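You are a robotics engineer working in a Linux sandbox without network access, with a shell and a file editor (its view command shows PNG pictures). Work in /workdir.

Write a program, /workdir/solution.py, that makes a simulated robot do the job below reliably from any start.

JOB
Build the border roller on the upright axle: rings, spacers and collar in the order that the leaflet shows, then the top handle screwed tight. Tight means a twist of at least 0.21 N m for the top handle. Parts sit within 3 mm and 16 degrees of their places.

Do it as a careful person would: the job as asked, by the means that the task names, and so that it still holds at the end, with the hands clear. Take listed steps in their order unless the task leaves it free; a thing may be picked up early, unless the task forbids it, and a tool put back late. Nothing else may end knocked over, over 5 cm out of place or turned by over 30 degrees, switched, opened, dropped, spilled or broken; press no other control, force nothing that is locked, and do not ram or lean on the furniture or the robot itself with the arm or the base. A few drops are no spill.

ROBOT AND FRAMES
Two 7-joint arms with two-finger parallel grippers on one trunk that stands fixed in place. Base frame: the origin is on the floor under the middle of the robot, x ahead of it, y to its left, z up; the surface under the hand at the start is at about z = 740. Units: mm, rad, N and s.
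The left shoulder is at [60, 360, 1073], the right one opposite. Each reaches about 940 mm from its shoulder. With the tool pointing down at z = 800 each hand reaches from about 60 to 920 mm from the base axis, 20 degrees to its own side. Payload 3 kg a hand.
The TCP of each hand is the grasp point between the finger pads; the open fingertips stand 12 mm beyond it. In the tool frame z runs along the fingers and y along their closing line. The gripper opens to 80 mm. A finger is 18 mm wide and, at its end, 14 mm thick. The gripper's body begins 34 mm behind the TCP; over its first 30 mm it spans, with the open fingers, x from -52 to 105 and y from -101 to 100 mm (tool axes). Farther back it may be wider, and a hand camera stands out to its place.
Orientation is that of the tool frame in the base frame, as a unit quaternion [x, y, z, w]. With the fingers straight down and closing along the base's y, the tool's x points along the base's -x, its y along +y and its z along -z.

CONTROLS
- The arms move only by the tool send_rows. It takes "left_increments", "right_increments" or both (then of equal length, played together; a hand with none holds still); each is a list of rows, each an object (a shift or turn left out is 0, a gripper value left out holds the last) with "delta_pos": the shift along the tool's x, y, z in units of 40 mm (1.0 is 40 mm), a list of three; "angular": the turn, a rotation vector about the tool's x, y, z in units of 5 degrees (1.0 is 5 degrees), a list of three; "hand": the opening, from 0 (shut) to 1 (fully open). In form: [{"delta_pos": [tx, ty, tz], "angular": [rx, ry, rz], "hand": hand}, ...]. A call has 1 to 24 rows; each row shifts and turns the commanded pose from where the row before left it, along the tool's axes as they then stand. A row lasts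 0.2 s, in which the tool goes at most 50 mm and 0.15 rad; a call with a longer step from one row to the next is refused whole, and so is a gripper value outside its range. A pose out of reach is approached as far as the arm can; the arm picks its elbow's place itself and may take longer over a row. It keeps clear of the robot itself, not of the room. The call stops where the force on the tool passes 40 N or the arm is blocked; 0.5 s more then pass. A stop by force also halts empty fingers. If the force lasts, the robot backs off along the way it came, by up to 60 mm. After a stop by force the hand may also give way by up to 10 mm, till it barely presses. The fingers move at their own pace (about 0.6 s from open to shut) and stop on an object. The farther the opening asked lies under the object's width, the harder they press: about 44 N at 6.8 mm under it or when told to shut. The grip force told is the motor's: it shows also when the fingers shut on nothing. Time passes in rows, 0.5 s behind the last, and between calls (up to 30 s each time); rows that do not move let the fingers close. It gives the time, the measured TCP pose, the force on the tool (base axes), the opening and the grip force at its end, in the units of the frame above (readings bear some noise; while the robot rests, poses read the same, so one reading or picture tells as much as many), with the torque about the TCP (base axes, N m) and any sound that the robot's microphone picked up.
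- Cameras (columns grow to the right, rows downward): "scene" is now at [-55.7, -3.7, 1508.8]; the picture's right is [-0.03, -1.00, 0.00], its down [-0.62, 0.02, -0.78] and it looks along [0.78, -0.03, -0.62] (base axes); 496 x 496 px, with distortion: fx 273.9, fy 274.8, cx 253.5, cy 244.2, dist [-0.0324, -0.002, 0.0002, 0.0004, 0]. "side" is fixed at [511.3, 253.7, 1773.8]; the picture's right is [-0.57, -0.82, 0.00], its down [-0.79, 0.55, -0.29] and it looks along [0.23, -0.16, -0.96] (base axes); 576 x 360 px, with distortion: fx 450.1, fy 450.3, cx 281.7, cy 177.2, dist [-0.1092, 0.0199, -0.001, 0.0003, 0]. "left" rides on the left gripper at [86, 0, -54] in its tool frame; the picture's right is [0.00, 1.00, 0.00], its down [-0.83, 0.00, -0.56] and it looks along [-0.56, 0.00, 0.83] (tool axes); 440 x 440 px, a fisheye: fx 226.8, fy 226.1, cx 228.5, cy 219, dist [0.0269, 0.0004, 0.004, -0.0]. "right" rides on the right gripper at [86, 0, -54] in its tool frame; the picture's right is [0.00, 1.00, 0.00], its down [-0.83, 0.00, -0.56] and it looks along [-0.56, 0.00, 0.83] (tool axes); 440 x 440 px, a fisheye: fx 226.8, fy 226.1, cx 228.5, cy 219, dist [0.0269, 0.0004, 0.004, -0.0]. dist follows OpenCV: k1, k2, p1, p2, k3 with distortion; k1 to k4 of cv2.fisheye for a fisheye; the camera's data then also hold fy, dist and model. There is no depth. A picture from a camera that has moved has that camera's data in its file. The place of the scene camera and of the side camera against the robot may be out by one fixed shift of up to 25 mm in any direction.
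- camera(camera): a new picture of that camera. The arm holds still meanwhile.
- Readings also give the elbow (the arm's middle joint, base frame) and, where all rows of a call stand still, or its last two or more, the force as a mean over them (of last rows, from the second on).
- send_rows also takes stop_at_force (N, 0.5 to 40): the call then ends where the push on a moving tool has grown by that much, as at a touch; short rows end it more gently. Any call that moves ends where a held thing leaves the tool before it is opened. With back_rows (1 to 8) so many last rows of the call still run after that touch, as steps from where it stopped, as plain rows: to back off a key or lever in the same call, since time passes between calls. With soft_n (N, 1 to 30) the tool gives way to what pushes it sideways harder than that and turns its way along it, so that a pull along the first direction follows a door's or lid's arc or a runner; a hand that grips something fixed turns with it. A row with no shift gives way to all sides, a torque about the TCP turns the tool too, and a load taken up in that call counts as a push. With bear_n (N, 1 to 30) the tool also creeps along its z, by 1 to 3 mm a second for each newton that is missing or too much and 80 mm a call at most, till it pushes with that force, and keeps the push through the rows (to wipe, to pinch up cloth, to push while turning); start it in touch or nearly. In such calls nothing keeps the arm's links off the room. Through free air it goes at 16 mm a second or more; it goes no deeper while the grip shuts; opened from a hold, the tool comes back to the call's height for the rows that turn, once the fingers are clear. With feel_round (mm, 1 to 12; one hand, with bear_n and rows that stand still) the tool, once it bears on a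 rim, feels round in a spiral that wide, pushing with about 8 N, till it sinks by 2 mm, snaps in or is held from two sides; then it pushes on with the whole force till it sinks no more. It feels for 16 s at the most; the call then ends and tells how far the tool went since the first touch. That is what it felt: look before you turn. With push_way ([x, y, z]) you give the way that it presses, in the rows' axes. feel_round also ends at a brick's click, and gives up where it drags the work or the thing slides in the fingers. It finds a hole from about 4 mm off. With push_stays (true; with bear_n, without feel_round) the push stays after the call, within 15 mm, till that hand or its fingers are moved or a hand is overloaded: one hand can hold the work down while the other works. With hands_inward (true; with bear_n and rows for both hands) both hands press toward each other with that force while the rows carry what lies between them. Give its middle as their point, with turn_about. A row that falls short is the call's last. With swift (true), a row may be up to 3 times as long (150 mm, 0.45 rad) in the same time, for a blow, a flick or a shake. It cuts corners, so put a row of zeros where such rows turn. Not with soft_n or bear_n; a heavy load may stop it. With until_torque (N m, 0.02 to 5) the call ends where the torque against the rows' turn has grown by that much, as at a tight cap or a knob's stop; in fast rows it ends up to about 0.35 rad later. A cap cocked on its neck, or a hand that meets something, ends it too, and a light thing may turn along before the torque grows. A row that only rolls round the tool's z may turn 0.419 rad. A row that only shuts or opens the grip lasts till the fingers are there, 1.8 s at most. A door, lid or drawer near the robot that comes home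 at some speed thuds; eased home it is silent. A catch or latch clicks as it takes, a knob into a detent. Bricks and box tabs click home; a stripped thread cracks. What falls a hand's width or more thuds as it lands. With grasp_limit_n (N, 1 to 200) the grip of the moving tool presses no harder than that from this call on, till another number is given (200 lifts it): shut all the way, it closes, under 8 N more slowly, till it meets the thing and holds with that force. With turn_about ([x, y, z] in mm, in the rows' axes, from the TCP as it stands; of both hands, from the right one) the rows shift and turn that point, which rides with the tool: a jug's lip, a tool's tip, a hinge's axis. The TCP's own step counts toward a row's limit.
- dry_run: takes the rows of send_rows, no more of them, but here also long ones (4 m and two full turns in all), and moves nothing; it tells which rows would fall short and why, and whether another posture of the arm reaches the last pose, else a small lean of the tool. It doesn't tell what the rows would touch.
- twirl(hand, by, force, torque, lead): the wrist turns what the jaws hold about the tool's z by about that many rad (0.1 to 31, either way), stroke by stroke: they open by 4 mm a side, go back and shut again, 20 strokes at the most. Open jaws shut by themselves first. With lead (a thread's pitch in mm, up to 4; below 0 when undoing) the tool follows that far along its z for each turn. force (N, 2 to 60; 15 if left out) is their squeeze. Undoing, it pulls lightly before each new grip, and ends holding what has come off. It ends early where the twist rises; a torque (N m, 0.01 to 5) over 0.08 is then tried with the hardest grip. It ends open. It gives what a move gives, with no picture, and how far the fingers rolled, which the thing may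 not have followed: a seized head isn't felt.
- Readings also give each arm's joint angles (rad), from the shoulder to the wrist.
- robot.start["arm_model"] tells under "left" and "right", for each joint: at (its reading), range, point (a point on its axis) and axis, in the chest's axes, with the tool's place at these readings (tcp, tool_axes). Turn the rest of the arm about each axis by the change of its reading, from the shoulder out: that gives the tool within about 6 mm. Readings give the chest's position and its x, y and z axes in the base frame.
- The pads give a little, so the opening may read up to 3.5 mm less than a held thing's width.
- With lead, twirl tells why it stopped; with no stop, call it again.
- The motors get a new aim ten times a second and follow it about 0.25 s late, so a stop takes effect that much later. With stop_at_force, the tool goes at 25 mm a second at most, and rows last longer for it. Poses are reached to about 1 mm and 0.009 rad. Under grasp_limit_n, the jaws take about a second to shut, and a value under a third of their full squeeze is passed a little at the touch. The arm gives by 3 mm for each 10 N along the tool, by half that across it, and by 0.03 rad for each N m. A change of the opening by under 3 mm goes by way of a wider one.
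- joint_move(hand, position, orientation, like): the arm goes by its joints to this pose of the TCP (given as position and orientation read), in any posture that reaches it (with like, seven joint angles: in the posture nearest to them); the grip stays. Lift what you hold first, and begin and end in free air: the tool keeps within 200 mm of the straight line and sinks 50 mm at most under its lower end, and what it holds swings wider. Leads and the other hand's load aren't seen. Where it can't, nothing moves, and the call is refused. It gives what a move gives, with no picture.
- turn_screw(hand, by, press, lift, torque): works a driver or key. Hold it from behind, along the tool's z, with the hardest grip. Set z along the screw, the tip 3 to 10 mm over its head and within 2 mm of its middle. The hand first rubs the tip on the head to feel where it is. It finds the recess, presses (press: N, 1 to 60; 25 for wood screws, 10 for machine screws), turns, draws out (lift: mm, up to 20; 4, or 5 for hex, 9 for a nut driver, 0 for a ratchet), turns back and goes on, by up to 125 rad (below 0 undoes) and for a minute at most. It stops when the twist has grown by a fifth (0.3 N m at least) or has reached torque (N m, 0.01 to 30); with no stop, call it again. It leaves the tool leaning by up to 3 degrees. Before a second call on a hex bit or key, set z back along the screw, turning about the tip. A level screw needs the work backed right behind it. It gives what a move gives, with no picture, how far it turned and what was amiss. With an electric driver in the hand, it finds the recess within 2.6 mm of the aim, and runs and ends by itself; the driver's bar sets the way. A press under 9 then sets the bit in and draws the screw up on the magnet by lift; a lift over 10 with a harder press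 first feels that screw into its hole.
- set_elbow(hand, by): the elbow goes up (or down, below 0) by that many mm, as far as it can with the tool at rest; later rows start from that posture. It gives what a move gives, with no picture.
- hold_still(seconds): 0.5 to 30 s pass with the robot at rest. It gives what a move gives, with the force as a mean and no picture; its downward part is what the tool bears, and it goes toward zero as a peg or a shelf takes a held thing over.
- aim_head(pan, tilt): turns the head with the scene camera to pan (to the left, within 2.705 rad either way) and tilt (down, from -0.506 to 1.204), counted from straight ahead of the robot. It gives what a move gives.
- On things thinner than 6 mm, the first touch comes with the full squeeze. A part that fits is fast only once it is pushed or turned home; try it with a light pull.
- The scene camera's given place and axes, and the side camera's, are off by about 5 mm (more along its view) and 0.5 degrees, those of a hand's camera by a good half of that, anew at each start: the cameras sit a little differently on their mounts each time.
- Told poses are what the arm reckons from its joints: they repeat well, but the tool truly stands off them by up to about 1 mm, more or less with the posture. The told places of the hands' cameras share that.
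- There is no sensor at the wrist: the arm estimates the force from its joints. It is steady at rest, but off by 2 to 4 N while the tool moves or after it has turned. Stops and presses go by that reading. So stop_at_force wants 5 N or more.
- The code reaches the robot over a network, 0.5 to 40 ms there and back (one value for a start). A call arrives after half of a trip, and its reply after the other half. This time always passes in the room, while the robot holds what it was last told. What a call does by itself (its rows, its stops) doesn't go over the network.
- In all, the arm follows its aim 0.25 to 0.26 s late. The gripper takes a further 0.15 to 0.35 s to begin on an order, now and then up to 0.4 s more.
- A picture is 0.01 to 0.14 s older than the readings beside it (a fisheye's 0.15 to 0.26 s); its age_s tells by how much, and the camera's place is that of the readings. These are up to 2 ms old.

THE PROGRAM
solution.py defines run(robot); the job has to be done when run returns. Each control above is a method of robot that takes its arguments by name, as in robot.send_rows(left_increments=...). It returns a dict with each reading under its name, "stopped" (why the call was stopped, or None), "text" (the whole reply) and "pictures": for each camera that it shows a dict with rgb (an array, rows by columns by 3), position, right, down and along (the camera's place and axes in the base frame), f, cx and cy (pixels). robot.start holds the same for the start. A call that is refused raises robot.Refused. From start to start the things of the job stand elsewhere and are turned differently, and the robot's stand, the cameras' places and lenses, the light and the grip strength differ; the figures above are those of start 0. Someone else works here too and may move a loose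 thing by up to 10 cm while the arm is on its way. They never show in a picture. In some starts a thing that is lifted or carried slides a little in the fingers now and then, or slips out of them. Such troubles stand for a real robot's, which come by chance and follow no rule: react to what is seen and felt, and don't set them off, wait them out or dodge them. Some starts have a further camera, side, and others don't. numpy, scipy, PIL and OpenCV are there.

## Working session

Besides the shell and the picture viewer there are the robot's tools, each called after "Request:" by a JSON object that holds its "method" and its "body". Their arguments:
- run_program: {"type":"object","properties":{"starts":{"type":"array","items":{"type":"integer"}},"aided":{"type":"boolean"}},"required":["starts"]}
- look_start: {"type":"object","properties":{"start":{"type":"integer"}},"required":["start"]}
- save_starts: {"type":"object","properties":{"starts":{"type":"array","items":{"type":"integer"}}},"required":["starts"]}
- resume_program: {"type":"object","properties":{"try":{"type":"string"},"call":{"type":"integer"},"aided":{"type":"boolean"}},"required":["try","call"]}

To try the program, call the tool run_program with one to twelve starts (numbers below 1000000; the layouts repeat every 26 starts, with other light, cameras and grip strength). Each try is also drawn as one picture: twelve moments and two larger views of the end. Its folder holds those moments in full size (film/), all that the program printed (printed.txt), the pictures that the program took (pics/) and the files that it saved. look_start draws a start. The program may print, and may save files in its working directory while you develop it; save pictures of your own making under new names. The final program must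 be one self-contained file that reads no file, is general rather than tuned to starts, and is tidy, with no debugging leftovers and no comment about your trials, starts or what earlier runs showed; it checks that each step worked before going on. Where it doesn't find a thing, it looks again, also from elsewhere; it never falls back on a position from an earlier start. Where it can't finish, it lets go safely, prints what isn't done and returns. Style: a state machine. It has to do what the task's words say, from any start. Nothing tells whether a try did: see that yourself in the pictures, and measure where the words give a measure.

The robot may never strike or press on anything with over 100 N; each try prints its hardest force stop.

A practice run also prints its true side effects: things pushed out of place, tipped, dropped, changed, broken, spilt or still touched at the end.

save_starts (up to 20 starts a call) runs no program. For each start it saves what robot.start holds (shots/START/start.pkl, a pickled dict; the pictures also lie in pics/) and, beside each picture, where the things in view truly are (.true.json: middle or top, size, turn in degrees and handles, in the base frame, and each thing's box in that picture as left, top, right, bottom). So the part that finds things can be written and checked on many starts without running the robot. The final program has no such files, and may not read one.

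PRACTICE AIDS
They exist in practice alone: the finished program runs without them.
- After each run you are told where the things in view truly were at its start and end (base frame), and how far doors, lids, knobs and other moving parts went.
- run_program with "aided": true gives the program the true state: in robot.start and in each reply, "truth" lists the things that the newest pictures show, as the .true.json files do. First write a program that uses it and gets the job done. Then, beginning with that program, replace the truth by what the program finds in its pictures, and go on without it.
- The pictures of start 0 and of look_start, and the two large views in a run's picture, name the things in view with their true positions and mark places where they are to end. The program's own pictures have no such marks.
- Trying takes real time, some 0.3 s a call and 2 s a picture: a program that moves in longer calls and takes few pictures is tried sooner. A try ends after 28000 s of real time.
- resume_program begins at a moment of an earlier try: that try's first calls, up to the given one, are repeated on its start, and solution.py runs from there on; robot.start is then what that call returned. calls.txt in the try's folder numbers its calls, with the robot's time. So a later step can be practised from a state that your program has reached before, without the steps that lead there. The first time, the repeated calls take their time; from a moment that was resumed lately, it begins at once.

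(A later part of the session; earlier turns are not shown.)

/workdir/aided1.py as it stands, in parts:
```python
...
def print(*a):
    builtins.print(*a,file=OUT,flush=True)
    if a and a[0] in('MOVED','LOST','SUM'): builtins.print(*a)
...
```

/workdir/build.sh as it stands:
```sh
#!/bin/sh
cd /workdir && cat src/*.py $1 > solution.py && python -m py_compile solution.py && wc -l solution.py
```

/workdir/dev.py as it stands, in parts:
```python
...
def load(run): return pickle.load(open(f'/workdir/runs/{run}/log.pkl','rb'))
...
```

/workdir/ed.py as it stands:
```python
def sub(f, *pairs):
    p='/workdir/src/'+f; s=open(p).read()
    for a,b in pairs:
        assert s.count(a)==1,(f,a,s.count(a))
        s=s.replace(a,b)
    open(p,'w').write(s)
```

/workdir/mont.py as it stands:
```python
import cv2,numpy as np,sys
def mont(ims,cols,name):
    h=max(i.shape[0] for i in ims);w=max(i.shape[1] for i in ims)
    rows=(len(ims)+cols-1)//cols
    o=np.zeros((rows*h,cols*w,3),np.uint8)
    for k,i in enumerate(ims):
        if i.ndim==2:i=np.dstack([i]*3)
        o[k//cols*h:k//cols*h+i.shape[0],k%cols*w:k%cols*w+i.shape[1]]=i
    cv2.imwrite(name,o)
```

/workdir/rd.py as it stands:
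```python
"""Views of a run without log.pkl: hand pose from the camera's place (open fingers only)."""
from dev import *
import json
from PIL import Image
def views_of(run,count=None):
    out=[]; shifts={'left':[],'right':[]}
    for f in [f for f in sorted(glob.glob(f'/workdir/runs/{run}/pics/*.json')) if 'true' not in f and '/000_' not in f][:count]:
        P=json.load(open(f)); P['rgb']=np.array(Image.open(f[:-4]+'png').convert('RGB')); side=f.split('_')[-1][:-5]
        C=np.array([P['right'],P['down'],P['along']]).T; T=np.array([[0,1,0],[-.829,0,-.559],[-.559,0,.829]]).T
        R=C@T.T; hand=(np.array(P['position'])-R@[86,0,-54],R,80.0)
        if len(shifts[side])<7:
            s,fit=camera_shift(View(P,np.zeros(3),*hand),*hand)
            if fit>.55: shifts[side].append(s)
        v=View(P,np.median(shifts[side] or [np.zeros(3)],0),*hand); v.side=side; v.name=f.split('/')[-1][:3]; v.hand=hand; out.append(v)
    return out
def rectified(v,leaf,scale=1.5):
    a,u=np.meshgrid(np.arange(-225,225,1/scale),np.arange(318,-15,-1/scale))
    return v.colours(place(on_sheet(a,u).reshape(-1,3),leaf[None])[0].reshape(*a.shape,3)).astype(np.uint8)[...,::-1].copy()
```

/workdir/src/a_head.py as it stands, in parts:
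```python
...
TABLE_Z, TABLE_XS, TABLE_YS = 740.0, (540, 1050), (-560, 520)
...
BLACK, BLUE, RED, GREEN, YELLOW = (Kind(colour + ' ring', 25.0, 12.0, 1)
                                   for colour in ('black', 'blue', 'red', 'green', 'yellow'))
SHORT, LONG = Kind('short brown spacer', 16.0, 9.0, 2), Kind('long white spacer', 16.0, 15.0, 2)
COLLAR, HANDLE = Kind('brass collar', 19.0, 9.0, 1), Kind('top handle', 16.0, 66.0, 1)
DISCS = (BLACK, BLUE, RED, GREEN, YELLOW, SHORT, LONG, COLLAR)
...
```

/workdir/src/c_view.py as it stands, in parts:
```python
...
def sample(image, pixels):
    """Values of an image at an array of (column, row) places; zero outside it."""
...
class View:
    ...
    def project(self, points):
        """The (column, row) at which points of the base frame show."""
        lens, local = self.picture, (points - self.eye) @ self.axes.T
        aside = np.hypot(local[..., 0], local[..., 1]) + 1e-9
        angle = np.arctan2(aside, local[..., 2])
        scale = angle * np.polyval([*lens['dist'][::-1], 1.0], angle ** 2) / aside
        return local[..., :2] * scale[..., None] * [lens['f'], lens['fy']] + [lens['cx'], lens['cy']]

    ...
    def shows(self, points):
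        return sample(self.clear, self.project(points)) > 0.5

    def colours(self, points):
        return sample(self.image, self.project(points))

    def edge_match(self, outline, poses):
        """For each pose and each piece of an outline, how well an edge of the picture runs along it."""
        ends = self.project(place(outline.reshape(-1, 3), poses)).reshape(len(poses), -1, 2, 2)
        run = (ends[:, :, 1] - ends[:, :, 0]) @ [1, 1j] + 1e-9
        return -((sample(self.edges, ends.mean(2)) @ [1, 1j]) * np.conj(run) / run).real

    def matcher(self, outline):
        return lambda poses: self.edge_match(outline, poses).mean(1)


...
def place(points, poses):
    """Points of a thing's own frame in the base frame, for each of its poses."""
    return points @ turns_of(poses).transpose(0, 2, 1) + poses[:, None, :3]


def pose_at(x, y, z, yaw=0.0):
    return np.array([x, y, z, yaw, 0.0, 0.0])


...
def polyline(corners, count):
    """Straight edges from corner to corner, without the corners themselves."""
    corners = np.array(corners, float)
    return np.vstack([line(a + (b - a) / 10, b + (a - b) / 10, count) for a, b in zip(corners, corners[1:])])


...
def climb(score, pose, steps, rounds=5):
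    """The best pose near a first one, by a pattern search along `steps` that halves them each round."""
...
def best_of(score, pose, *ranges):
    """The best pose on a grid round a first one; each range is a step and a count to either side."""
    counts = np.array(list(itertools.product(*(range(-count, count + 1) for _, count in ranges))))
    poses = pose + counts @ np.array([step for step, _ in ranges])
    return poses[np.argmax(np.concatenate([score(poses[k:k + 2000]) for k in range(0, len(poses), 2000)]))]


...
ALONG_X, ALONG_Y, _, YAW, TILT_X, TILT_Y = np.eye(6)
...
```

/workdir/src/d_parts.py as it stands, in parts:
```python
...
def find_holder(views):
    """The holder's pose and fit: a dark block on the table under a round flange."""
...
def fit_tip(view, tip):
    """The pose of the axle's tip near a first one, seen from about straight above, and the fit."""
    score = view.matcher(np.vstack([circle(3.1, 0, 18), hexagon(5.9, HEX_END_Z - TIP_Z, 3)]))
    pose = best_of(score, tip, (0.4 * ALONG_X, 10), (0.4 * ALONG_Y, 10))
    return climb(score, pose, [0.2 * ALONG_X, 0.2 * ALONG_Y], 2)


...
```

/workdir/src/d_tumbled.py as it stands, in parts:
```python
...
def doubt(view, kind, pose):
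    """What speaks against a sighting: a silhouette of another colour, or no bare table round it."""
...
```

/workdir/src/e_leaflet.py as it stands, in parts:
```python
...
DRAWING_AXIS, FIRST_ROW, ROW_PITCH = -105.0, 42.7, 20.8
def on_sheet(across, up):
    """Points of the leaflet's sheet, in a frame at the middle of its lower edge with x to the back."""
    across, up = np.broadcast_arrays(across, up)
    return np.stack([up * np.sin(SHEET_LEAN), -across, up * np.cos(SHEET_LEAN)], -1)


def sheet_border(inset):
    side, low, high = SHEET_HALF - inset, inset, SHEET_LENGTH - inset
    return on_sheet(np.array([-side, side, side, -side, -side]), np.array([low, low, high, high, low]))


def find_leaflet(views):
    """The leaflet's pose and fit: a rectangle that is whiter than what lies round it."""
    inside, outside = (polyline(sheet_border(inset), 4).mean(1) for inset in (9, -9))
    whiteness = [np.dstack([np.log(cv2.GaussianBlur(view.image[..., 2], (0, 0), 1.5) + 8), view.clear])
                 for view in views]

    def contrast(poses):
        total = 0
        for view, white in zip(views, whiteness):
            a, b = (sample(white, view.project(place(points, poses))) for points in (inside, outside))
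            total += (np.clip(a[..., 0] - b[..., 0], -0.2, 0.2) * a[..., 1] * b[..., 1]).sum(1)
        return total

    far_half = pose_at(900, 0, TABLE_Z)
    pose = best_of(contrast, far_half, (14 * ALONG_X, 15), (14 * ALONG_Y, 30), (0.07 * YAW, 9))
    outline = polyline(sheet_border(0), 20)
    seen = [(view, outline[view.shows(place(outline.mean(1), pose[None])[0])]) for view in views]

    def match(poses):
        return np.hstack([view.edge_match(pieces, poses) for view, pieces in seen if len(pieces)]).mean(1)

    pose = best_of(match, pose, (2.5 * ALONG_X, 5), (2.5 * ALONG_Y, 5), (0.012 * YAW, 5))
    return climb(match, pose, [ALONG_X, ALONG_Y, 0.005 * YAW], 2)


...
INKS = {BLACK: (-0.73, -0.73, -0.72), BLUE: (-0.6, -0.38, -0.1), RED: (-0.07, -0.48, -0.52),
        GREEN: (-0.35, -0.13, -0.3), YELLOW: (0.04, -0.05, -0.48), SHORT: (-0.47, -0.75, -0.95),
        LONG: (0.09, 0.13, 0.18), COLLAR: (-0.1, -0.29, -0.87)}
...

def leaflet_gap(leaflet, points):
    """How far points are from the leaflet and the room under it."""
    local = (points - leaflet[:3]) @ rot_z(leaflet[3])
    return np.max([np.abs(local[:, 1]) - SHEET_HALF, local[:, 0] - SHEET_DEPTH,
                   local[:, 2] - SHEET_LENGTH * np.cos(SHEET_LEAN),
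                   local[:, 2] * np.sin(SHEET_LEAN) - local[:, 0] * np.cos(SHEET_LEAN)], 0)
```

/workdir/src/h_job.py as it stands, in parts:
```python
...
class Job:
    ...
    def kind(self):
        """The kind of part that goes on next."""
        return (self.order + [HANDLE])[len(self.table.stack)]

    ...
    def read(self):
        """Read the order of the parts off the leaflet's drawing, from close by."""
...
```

```bash
cd /workdir && cat > t44.py <<'E'
from rd import *
import os
C=pickle.load(open('/tmp/leaves.pkl','rb')); out={}
def refit(v,leaf):
    outline=polyline(sheet_border(0),20); pieces=outline[v.shows(place(outline.mean(1),leaf[None])[0])]
    m=v.matcher(pieces); return climb(m,best_of(m,leaf,(1.5*ALONG_X,7),(1.5*ALONG_Y,5),(.008*YAW,3)),[ALONG_X,ALONG_Y,.005*YAW],2)
for r,leaf in C.items():
    V=views_of(r,7); v=V[6]; lean=np.degrees(np.arctan2(v.hand[1][2,0],-v.hand[1][2,2]))
    if abs(lean-55)>3 and abs(lean-45)>3: print('not a read view',r,lean); continue
    p,f=refit(v,leaf); a,u=np.meshgrid(np.arange(-190,-39.9,.5),np.arange(20,260.1,.5))
    out[r]=[v.colours(place(on_sheet(a,u).reshape(-1,3),q[None])[0].reshape(*a.shape,3)) for q in (leaf,p)]+[f]
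pickle.dump(out,open('/tmp/rect.pkl','wb'))
print(np.sort([o[2] for o in out.values()])[:5])
keys=list(out)[-14:]
ims=[np.clip(out[k][j][::-1,70:270]/np.median(out[k][j][:,20:50],(0,1))*190,0,255).astype(np.uint8)[...,::-1][::2,::2] for j in (0,1) for k in keys]
mean=[np.mean([o[j][::-1,70:270]/np.median(o[j][:,20:50],(0,1))*190 for o in out.values()],0).clip(0,255).astype(np.uint8)[...,::-1] for j in (0,1)]
grid=np.vstack([np.hstack(ims[:14]),np.hstack(ims[14:])])[:481]
cv2.imwrite('v/a.png',np.hstack([grid,*mean]))
E
time python t44.py
```

```text
not a read view 022_start123 11.761819022975272
not a read view 022_start126 11.745908490771006
[0.63 0.66 0.69 0.71 0.71]
real	0m59.402s
user	1m0.638s
sys	0m4.082s
```

View /workdir/v/a.png

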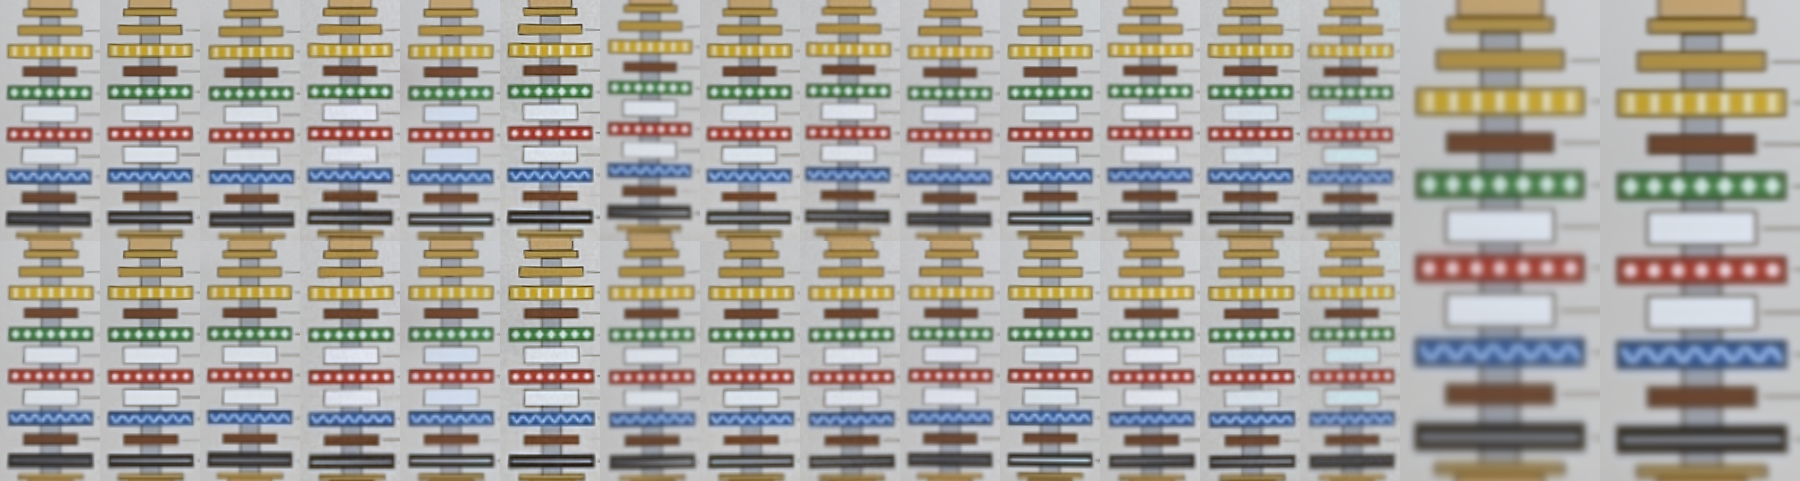

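```bash
cd /workdir && cat > t45.py <<'E'
from dev import *
R=pickle.load(open('/tmp/rect.pkl','rb'))
ORDER=[BLACK,SHORT,BLUE,LONG,RED,LONG,GREEN,SHORT,YELLOW,COLLAR]
def feat(im,lift=0,aside=0):
    ups=FIRST_ROW+ROW_PITCH*np.arange(10)[:,None,None]+np.array([-2.5,0,2.5])[:,None]+lift
    def strip(ac):
        a,u=np.broadcast_arrays(DRAWING_AXIS+ac+aside,ups)
        return np.log(sample(im,np.stack([(a+190)*2,(u-20)*2],-1).reshape(10,-1,2)).mean(1)+8)
    m,e=(np.concatenate([h,-h]) for h in (np.arange(12,23,2.),np.arange(33,40,1.5)))
    p=strip(np.concatenate([np.arange(0,12,4.),-np.arange(0,12,4.)])-68)
    return np.hstack([strip(m)-p,strip(e)-p])
F=np.array([feat(o[1]) for o in R.values()])
print(F.mean(0)); print(F.std(0).max(1))
def margins(INK,F):
    kinds=list(DISCS); inks=np.array([[*INK[k],*np.multiply(INK[k],k.radius>20)] for k in kinds])
    g=np.linalg.norm(F[:,:,None]-inks,axis=3); idx=[kinds.index(k) for k in ORDER]
    own=g[:,np.arange(10),idx]; g[:,np.arange(10),idx]=9
    return (g.min(2)-own).min(0), own.max(0)
print('old',*margins(INKS,F),sep='\n')
NEW={k:np.round(np.mean([F[:,i,:3].mean(0) if k.radius<20 else F[:,i].reshape(-1,3).mean(0) for i in range(10) if ORDER[i]==k],0),2) for k in DISCS}
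print({k.name[:5]:v.tolist() for k,v in NEW.items()}); print('new',*margins(NEW,F),sep='\n')
for lift in (-3,-2,2,3): print(lift,margins(NEW,np.array([feat(o[1],lift) for o in R.values()]))[0])
for aside in (-3,3): print('a',aside,margins(NEW,np.array([feat(o[1],0,aside) for o in R.values()]))[0])
E
python t45.py
```

```text
[[-0.76 -0.76 -0.74 -0.77 -0.78 -0.77]
 [-0.52 -0.81 -1.03 -0.   -0.   -0.  ]
 [-0.61 -0.36 -0.06 -0.61 -0.36 -0.07]
 [ 0.13  0.16  0.19 -0.   -0.   -0.  ]
 [-0.04 -0.47 -0.51  0.   -0.3  -0.32]
 [ 0.14  0.16  0.2   0.01  0.01  0.01]
 [-0.35 -0.11 -0.3  -0.21 -0.04 -0.15]
 [-0.55 -0.9  -1.18  0.01  0.01  0.01]
 [ 0.06 -0.05 -0.57  0.07 -0.02 -0.41]
 [-0.13 -0.3  -0.87 -0.01 -0.02 -0.03]]
[0.15 0.11 0.03 0.04 0.03 0.03 0.02 0.05 0.03 0.03]
old
[0.11 0.36 0.42 0.67 0.14 0.73 0.29 0.51 0.34 0.34]
[0.6  0.43 0.16 0.11 0.34 0.12 0.32 0.38 0.18 0.15]
{'black': [-0.7699999809265137, -0.7699999809265137, -0.7599999904632568], 'blue ': [-0.6100000143051147, -0.36000001430511475, -0.05999999865889549], 'red r': [-0.019999999552965164, -0.38999998569488525, -0.4099999964237213], 'green': [-0.2800000011920929, -0.07000000029802322, -0.2199999988079071], 'yello': [0.05999999865889549, -0.029999999329447746, -0.49000000953674316], 'short': [-0.5299999713897705, -0.8600000143051147, -1.100000023841858], 'long ': [0.12999999523162842, 0.1599999964237213, 0.1899999976158142], 'brass': [-0.12999999523162842, -0.30000001192092896, -0.8700000047683716]}
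new
[0.08 0.14 0.5  0.47 0.33 0.52 0.44 0.59 0.35 0.5 ]
[0.59 0.35 0.14 0.15 0.24 0.14 0.21 0.18 0.19 0.13]
-3 [-0.07 -0.16  0.43  0.46  0.36  0.52  0.16 -0.14  0.22  0.26]
-2 [-0.13  0.09  0.5   0.47  0.33  0.52  0.34  0.2   0.34  0.45]
2 [ 0.23 -0.4   0.43  0.49  0.35  0.52  0.21  0.11  0.16  0.25]
3 [-0.12 -0.51  0.27  0.4   0.38  0.51  0.11 -0.24  0.07  0.04]
a -3 [0.09 0.09 0.45 0.45 0.42 0.5  0.24 0.49 0.27 0.4 ]
a 3 [-0.02  0.16  0.42  0.46  0.4   0.52  0.36  0.54  0.31  0.39]
```

```bash
cd /workdir && cat >> t45.py <<'E'
print('---- angles')
def margins(INK,F):
    kinds=list(DISCS); inks=np.array([[*INK[k],*np.multiply(INK[k],k.radius>20)] for k in kinds]); inks/=np.linalg.norm(inks,axis=1)[:,None]
    g=np.degrees(np.arccos((F/np.linalg.norm(F,axis=2)[...,None])@inks.T)); idx=[kinds.index(k) for k in ORDER]
    own=g[:,np.arange(10),idx]; g[:,np.arange(10),idx]=999
    return (g.min(2)-own).min(0).round(), own.max(0).round()
print(*margins(NEW,F),sep='\n')
for lift in (-4,-3,-2,2,3,4): print(lift,margins(NEW,np.array([feat(o[1],lift) for o in R.values()]))[0])
for aside in (-3,3): print('a',aside,margins(NEW,np.array([feat(o[1],0,aside) for o in R.values()]))[0])
print('no refit',margins(NEW,np.array([feat(o[0]) for o in R.values()]))[0])
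E
python t45.py | sed -n '/---- angles/,$p'
```

```text
---- angles
[19. 18. 24. 64. 16. 74. 10. 18. 21. 16.]
[ 7.  4.  5. 31. 16. 29. 24.  3. 14.  5.]
-4 [19. 19. 16. 70. 15. 70.  2. 18. 13.  4.]
-3 [18. 17. 22. 64. 15. 74.  4. 20. 19. 10.]
-2 [18. 16. 27. 66. 16. 75.  7. 19. 22. 13.]
2 [21. 19. 14. 70. 13. 74.  5. 20. 16. 11.]
3 [22. 18.  9. 55. 13. 75.  2. 20.  9.  7.]
4 [22. 15.  7. 19. 10. 63. -0. 18.  7. -0.]
a -3 [18. 19. 22. 63. 22. 73.  9. 18. 25. 13.]
a 3 [20. 18. 23. 63. 19. 74. 11. 18. 26. 12.]
no refit [19. 17.  8. 69. 12. 75. -0. 17. 11.  4.]
```

```bash
cd /workdir && cat >> t45.py <<'E'
print('---- chroma')
def feat2(im,lift=0,aside=0):
    ups=FIRST_ROW+ROW_PITCH*np.arange(10)[:,None,None]+np.array([-2.5,0,2.5])[:,None]+lift
    def strip(ac):
        a,u=np.broadcast_arrays(DRAWING_AXIS+ac+aside,ups)
        return np.log(sample(im,np.stack([(a+190)*2,(u-20)*2],-1).reshape(10,-1,2)).mean(1)+8)
    m,e=(np.concatenate([h,-h]) for h in (np.arange(12,23,2.),np.arange(33,41.1,2)))
    p=strip(np.arange(-76,-59,4.))
    return np.hstack([strip(m)-p,strip(e)-p])
F=np.array([feat2(o[1]) for o in R.values()])
NEW={k:np.round(np.mean([F[:,i,:3].mean(0) if k.radius<20 else F[:,i].reshape(-1,3).mean(0) for i in range(10) if ORDER[i]==k],0).astype(float),2) for k in DISCS}
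print({k.name[:5]:v.tolist() for k,v in NEW.items()})
for share in (0.3,0.5):
    M=np.kron(np.eye(2),np.eye(3)-share/3)
    I={k:(np.eye(3)-share/3)@v for k,v in NEW.items()}
    print(share,*margins(I,F@M))
    for lift,aside in ((-3,0),(3,0),(0,3),(0,-3)): print(lift,aside,margins(I,np.array([feat2(o[1],lift,aside) for o in R.values()])@M)[0])
E
python t45.py | sed -n '/---- chroma/,$p'
```

```text
---- chroma
{'black': [-0.76, -0.77, -0.76], 'blue ': [-0.62, -0.37, -0.08], 'red r': [-0.05, -0.43, -0.46], 'green': [-0.32, -0.11, -0.27], 'yello': [0.04, -0.06, -0.53], 'short': [-0.53, -0.86, -1.1], 'long ': [0.13, 0.16, 0.19], 'brass': [-0.13, -0.3, -0.87]}
0.3 [22. 21. 32. 47. 27. 54. 19. 21. 31. 21.] [ 7.  4.  5. 37. 10. 36.  9.  3.  9.  4.]
-3 0 [21. 21. 29. 47. 25. 53. 10. 25. 25. 13.]
3 0 [24. 23. 15. 35. 21. 54.  8. 25. 17. 10.]
0 3 [23. 22. 32. 46. 28. 54. 19. 21. 26. 18.]
0 -3 [19. 22. 30. 45. 29. 52. 20. 22. 27. 19.]
0.5 [29. 23. 41. 31. 30. 35. 27. 23. 30. 25.] [ 7.  6.  6. 41. 11. 40.  9.  4.  9.  4.]
-3 0 [29. 22. 38. 31. 32. 34. 16. 28. 29. 17.]
3 0 [33. 27. 23. 18. 30. 35. 13. 28. 21. 13.]
0 3 [29. 23. 41. 31. 32. 34. 27. 23. 25. 22.]
0 -3 [27. 24. 39. 29. 33. 32. 27. 24. 26. 22.]
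```

```bash
cd /workdir && python - <<'E'
p='/workdir/src/e_leaflet.py'; s=open(p).read()
a=s.index('def find_leaflet'); b=s.index('def leaflet_gap')
s=s[:a]+'''def fit_leaflet(views, pose):
    """The leaflet's pose near a first one, from the edges of its sheet, and how well it fits."""
    outline = polyline(sheet_border(0), 20)
    seen = [(view, outline[view.shows(place(outline.mean(1), pose[None])[0])]) for view in views]
    if sum(len(pieces) for _, pieces in seen) < 30:
        return pose, 0.0

    def match(poses):
        return np.hstack([view.edge_match(pieces, poses) for view, pieces in seen if len(pieces)]).mean(1)

    pose = best_of(match, pose, (2.5 * ALONG_X, 5), (2.5 * ALONG_Y, 5), (0.012 * YAW, 5))
    return climb(match, pose, [ALONG_X, ALONG_Y, 0.005 * YAW], 2)


def find_leaflet(views):
    """The leaflet's pose and fit: a rectangle that is whiter than what lies round it."""
    inside, outside = (polyline(sheet_border(inset), 4).mean(1) for inset in (9, -9))
    whiteness = [np.dstack([np.log(cv2.GaussianBlur(view.image[..., 2], (0, 0), 1.5) + 8), view.clear])
                 for view in views]

    def contrast(poses):
        total = 0
        for view, white in zip(views, whiteness):
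            a, b = (sample(white, view.project(place(points, poses))) for points in (inside, outside))
            total += (np.clip(a[..., 0] - b[..., 0], -0.2, 0.2) * a[..., 1] * b[..., 1]).sum(1)
        return total

    far_half = pose_at(900, 0, TABLE_Z)
    return fit_leaflet(views, best_of(contrast, far_half, (14 * ALONG_X, 15), (14 * ALONG_Y, 30), (0.07 * YAW, 9)))


# Logarithm of each bar's colour over that of the paper.
INKS = {BLACK: (-0.76, -0.77, -0.76), BLUE: (-0.62, -0.37, -0.08), RED: (-0.05, -0.43, -0.46),
        GREEN: (-0.32, -0.11, -0.27), YELLOW: (0.04, -0.06, -0.53), SHORT: (-0.53, -0.86, -1.1),
        LONG: (0.13, 0.16, 0.19), COLLAR: (-0.13, -0.3, -0.87)}


def bar_signatures(middles, ends):
    """Unit vectors for bars from their inks in the middle and at the ends, which only a ring's bar reaches.

    Hue counts double, and how far blur has paled a bar doesn't count.
    """
    inks = np.hstack([ink - ink.mean(1, keepdims=True) / 2 for ink in (middles, ends)])
    return inks / (np.linalg.norm(inks, axis=1, keepdims=True) + 1e-9)


def read_order(view, leaflet):
    """The discs in the order of the drawing from the bottom up, or None if the picture leaves a doubt."""
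    discs = [kind for kind in DISCS for _ in range(kind.count)]
    ups = FIRST_ROW + ROW_PITCH * np.arange(len(discs))[:, None, None] + np.array([-2.5, 0.0, 2.5])[:, None]
    leaflet, fit = fit_leaflet([view], leaflet)

    def strip(across):
        points = place(on_sheet(DRAWING_AXIS + across.ravel(), ups).reshape(len(discs), -1, 3), leaflet[None])
        return np.log(view.colours(points).mean(1) + 8) if view.shows(points).all() else None

    middles, ends = (strip(np.outer([-1, 1], np.arange(*span, 2.0))) for span in ((12, 23), (33, 42)))
    paper = strip(np.arange(-76, -59, 4.0))
    if fit < 0.4 or middles is None or ends is None or paper is None:
        return None
    inks = np.array([INKS[kind] for kind in discs])
    known = bar_signatures(inks, inks * [[kind.radius > 20] for kind in discs])
    order = [discs[k] for k in (bar_signatures(middles - paper, ends - paper) @ known.T).argmax(1)]
    return order if sorted(order) == sorted(discs) else None


'''+s[b:]
open(p,'w').write(s)
E
cat > t43.py <<'E'
from rd import *
import collections,os
ORDER=[BLACK,SHORT,BLUE,LONG,RED,LONG,GREEN,SHORT,YELLOW,COLLAR]
C=pickle.load(open('/tmp/leaves.pkl','rb')); far=collections.Counter(); rng=np.random.default_rng(0)
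def res(o): return 'none' if o is None else 'ok' if o==ORDER else 'WRONG'
for r,leaf in C.items():
    V=views_of(r,None if '224' in r else 7)
    for k,v in enumerate(V):
        x=res(read_order(v,leaf)); far[min(k,7),x]+=1
        if k==6 and x!='ok': print(r,x)
    if r not in('022_start123','022_start126'):
        for _ in range(3): far[99,res(read_order(V[6],leaf+rng.uniform(-1,1,6)*[7,7,0,.02,0,0]))]+=1
print(sorted(far.items()))
E
time python t43.py; python lint.py
```

```text
022_start123 none
022_start126 none
[((0, 'none'), 49), ((0, 'ok'), 5), ((1, 'ok'), 54), ((2, 'none'), 51), ((2, 'ok'), 3), ((3, 'none'), 54), ((4, 'none'), 54), ((5, 'none'), 54), ((6, 'none'), 2), ((6, 'ok'), 52), ((7, 'none'), 12), ((7, 'ok'), 9), ((99, 'ok'), 156)]
unused global _
no doc score 610
no doc contrast 692
real	1m10.545s
user	1m6.774s
sys	0m3.901s
```

```bash
cd /workdir; cat > t46.py <<'E'
from rd import *
import re,os,collections
H=[]
for f in sorted(glob.glob('runs/0[12][0-9]_start*/out.txt')):
    m=re.findall(r'find_holder \[\s*(\S+)\s+(\S+)\s+\S+\s*\] \[\s*(\S+)',open(f).read())
    if m: H.append([float(x) for x in m[-1]])
for d in glob.glob('runs/028_start*'):
    p,fit=find_holder(views_of(os.path.basename(d),6)); H.append([p[0],p[1],np.degrees(p[3])])
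    if '224' in d: print('224',H[-1],fit)
H=np.array(H); H[:,2]=(H[:,2]+90)%180-90; print(len(H),'mean',H.mean(0),'sd',H.std(0),'min',H.min(0),'max',H.max(0))
seats=816+np.cumsum([12,9,12,15,12,15,12,9,12,9]); E=collections.Counter()
for f in sorted(glob.glob('runs/02[2467]_start*/out.txt')):
    for l in open(f):
        if l.startswith('=='): st=l.split()
        if 'fit_threaded' in l and st[1]=='inspect': E[int(float(l.split()[1])-seats[int(st[2])])]+=1
print(sorted(E.items()))
E
python t46.py
```

```text
224 [np.float64(778.5), np.float64(10.375), np.float64(0.1432394487827058)] 0.541625660969192
86 mean [777.4   10.94   0.  ] sd [0.77 1.1  0.38] min [775.9    8.38  -1.1 ] max [779.6   13.62   0.7 ]
[(-3, 3), (-2, 51), (-1, 120), (0, 161), (1, 62), (2, 13), (3, 3)]
```

```bash
cd /workdir && python - <<'E'
from ed import sub
sub('d_parts.py',("(0.4 * ALONG_X, 10), (0.4 * ALONG_Y, 10))","(0.4 * ALONG_X, 15), (0.4 * ALONG_Y, 15))"))
E
python mock.py 16 slip move && ./build.sh && python lint.py && md5sum solution.py
```

```text
The black ring has slipped from the fingers; fetching it again.
Done: the roller is built and its handle is tight.
ODD 0:pick>back_off 0:carry>slipped 0:choose>search
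16 11 parts; time 571 calls 452 worst 6 ('inspect', array([776.,   9., 913.])) infeasible rows 0 drop 68
1626 solution.py
unused global _
no doc score 610
no doc contrast 706
1dd5eccb23f9f0b1d0bbf88b845a6d0a  solution.py
```

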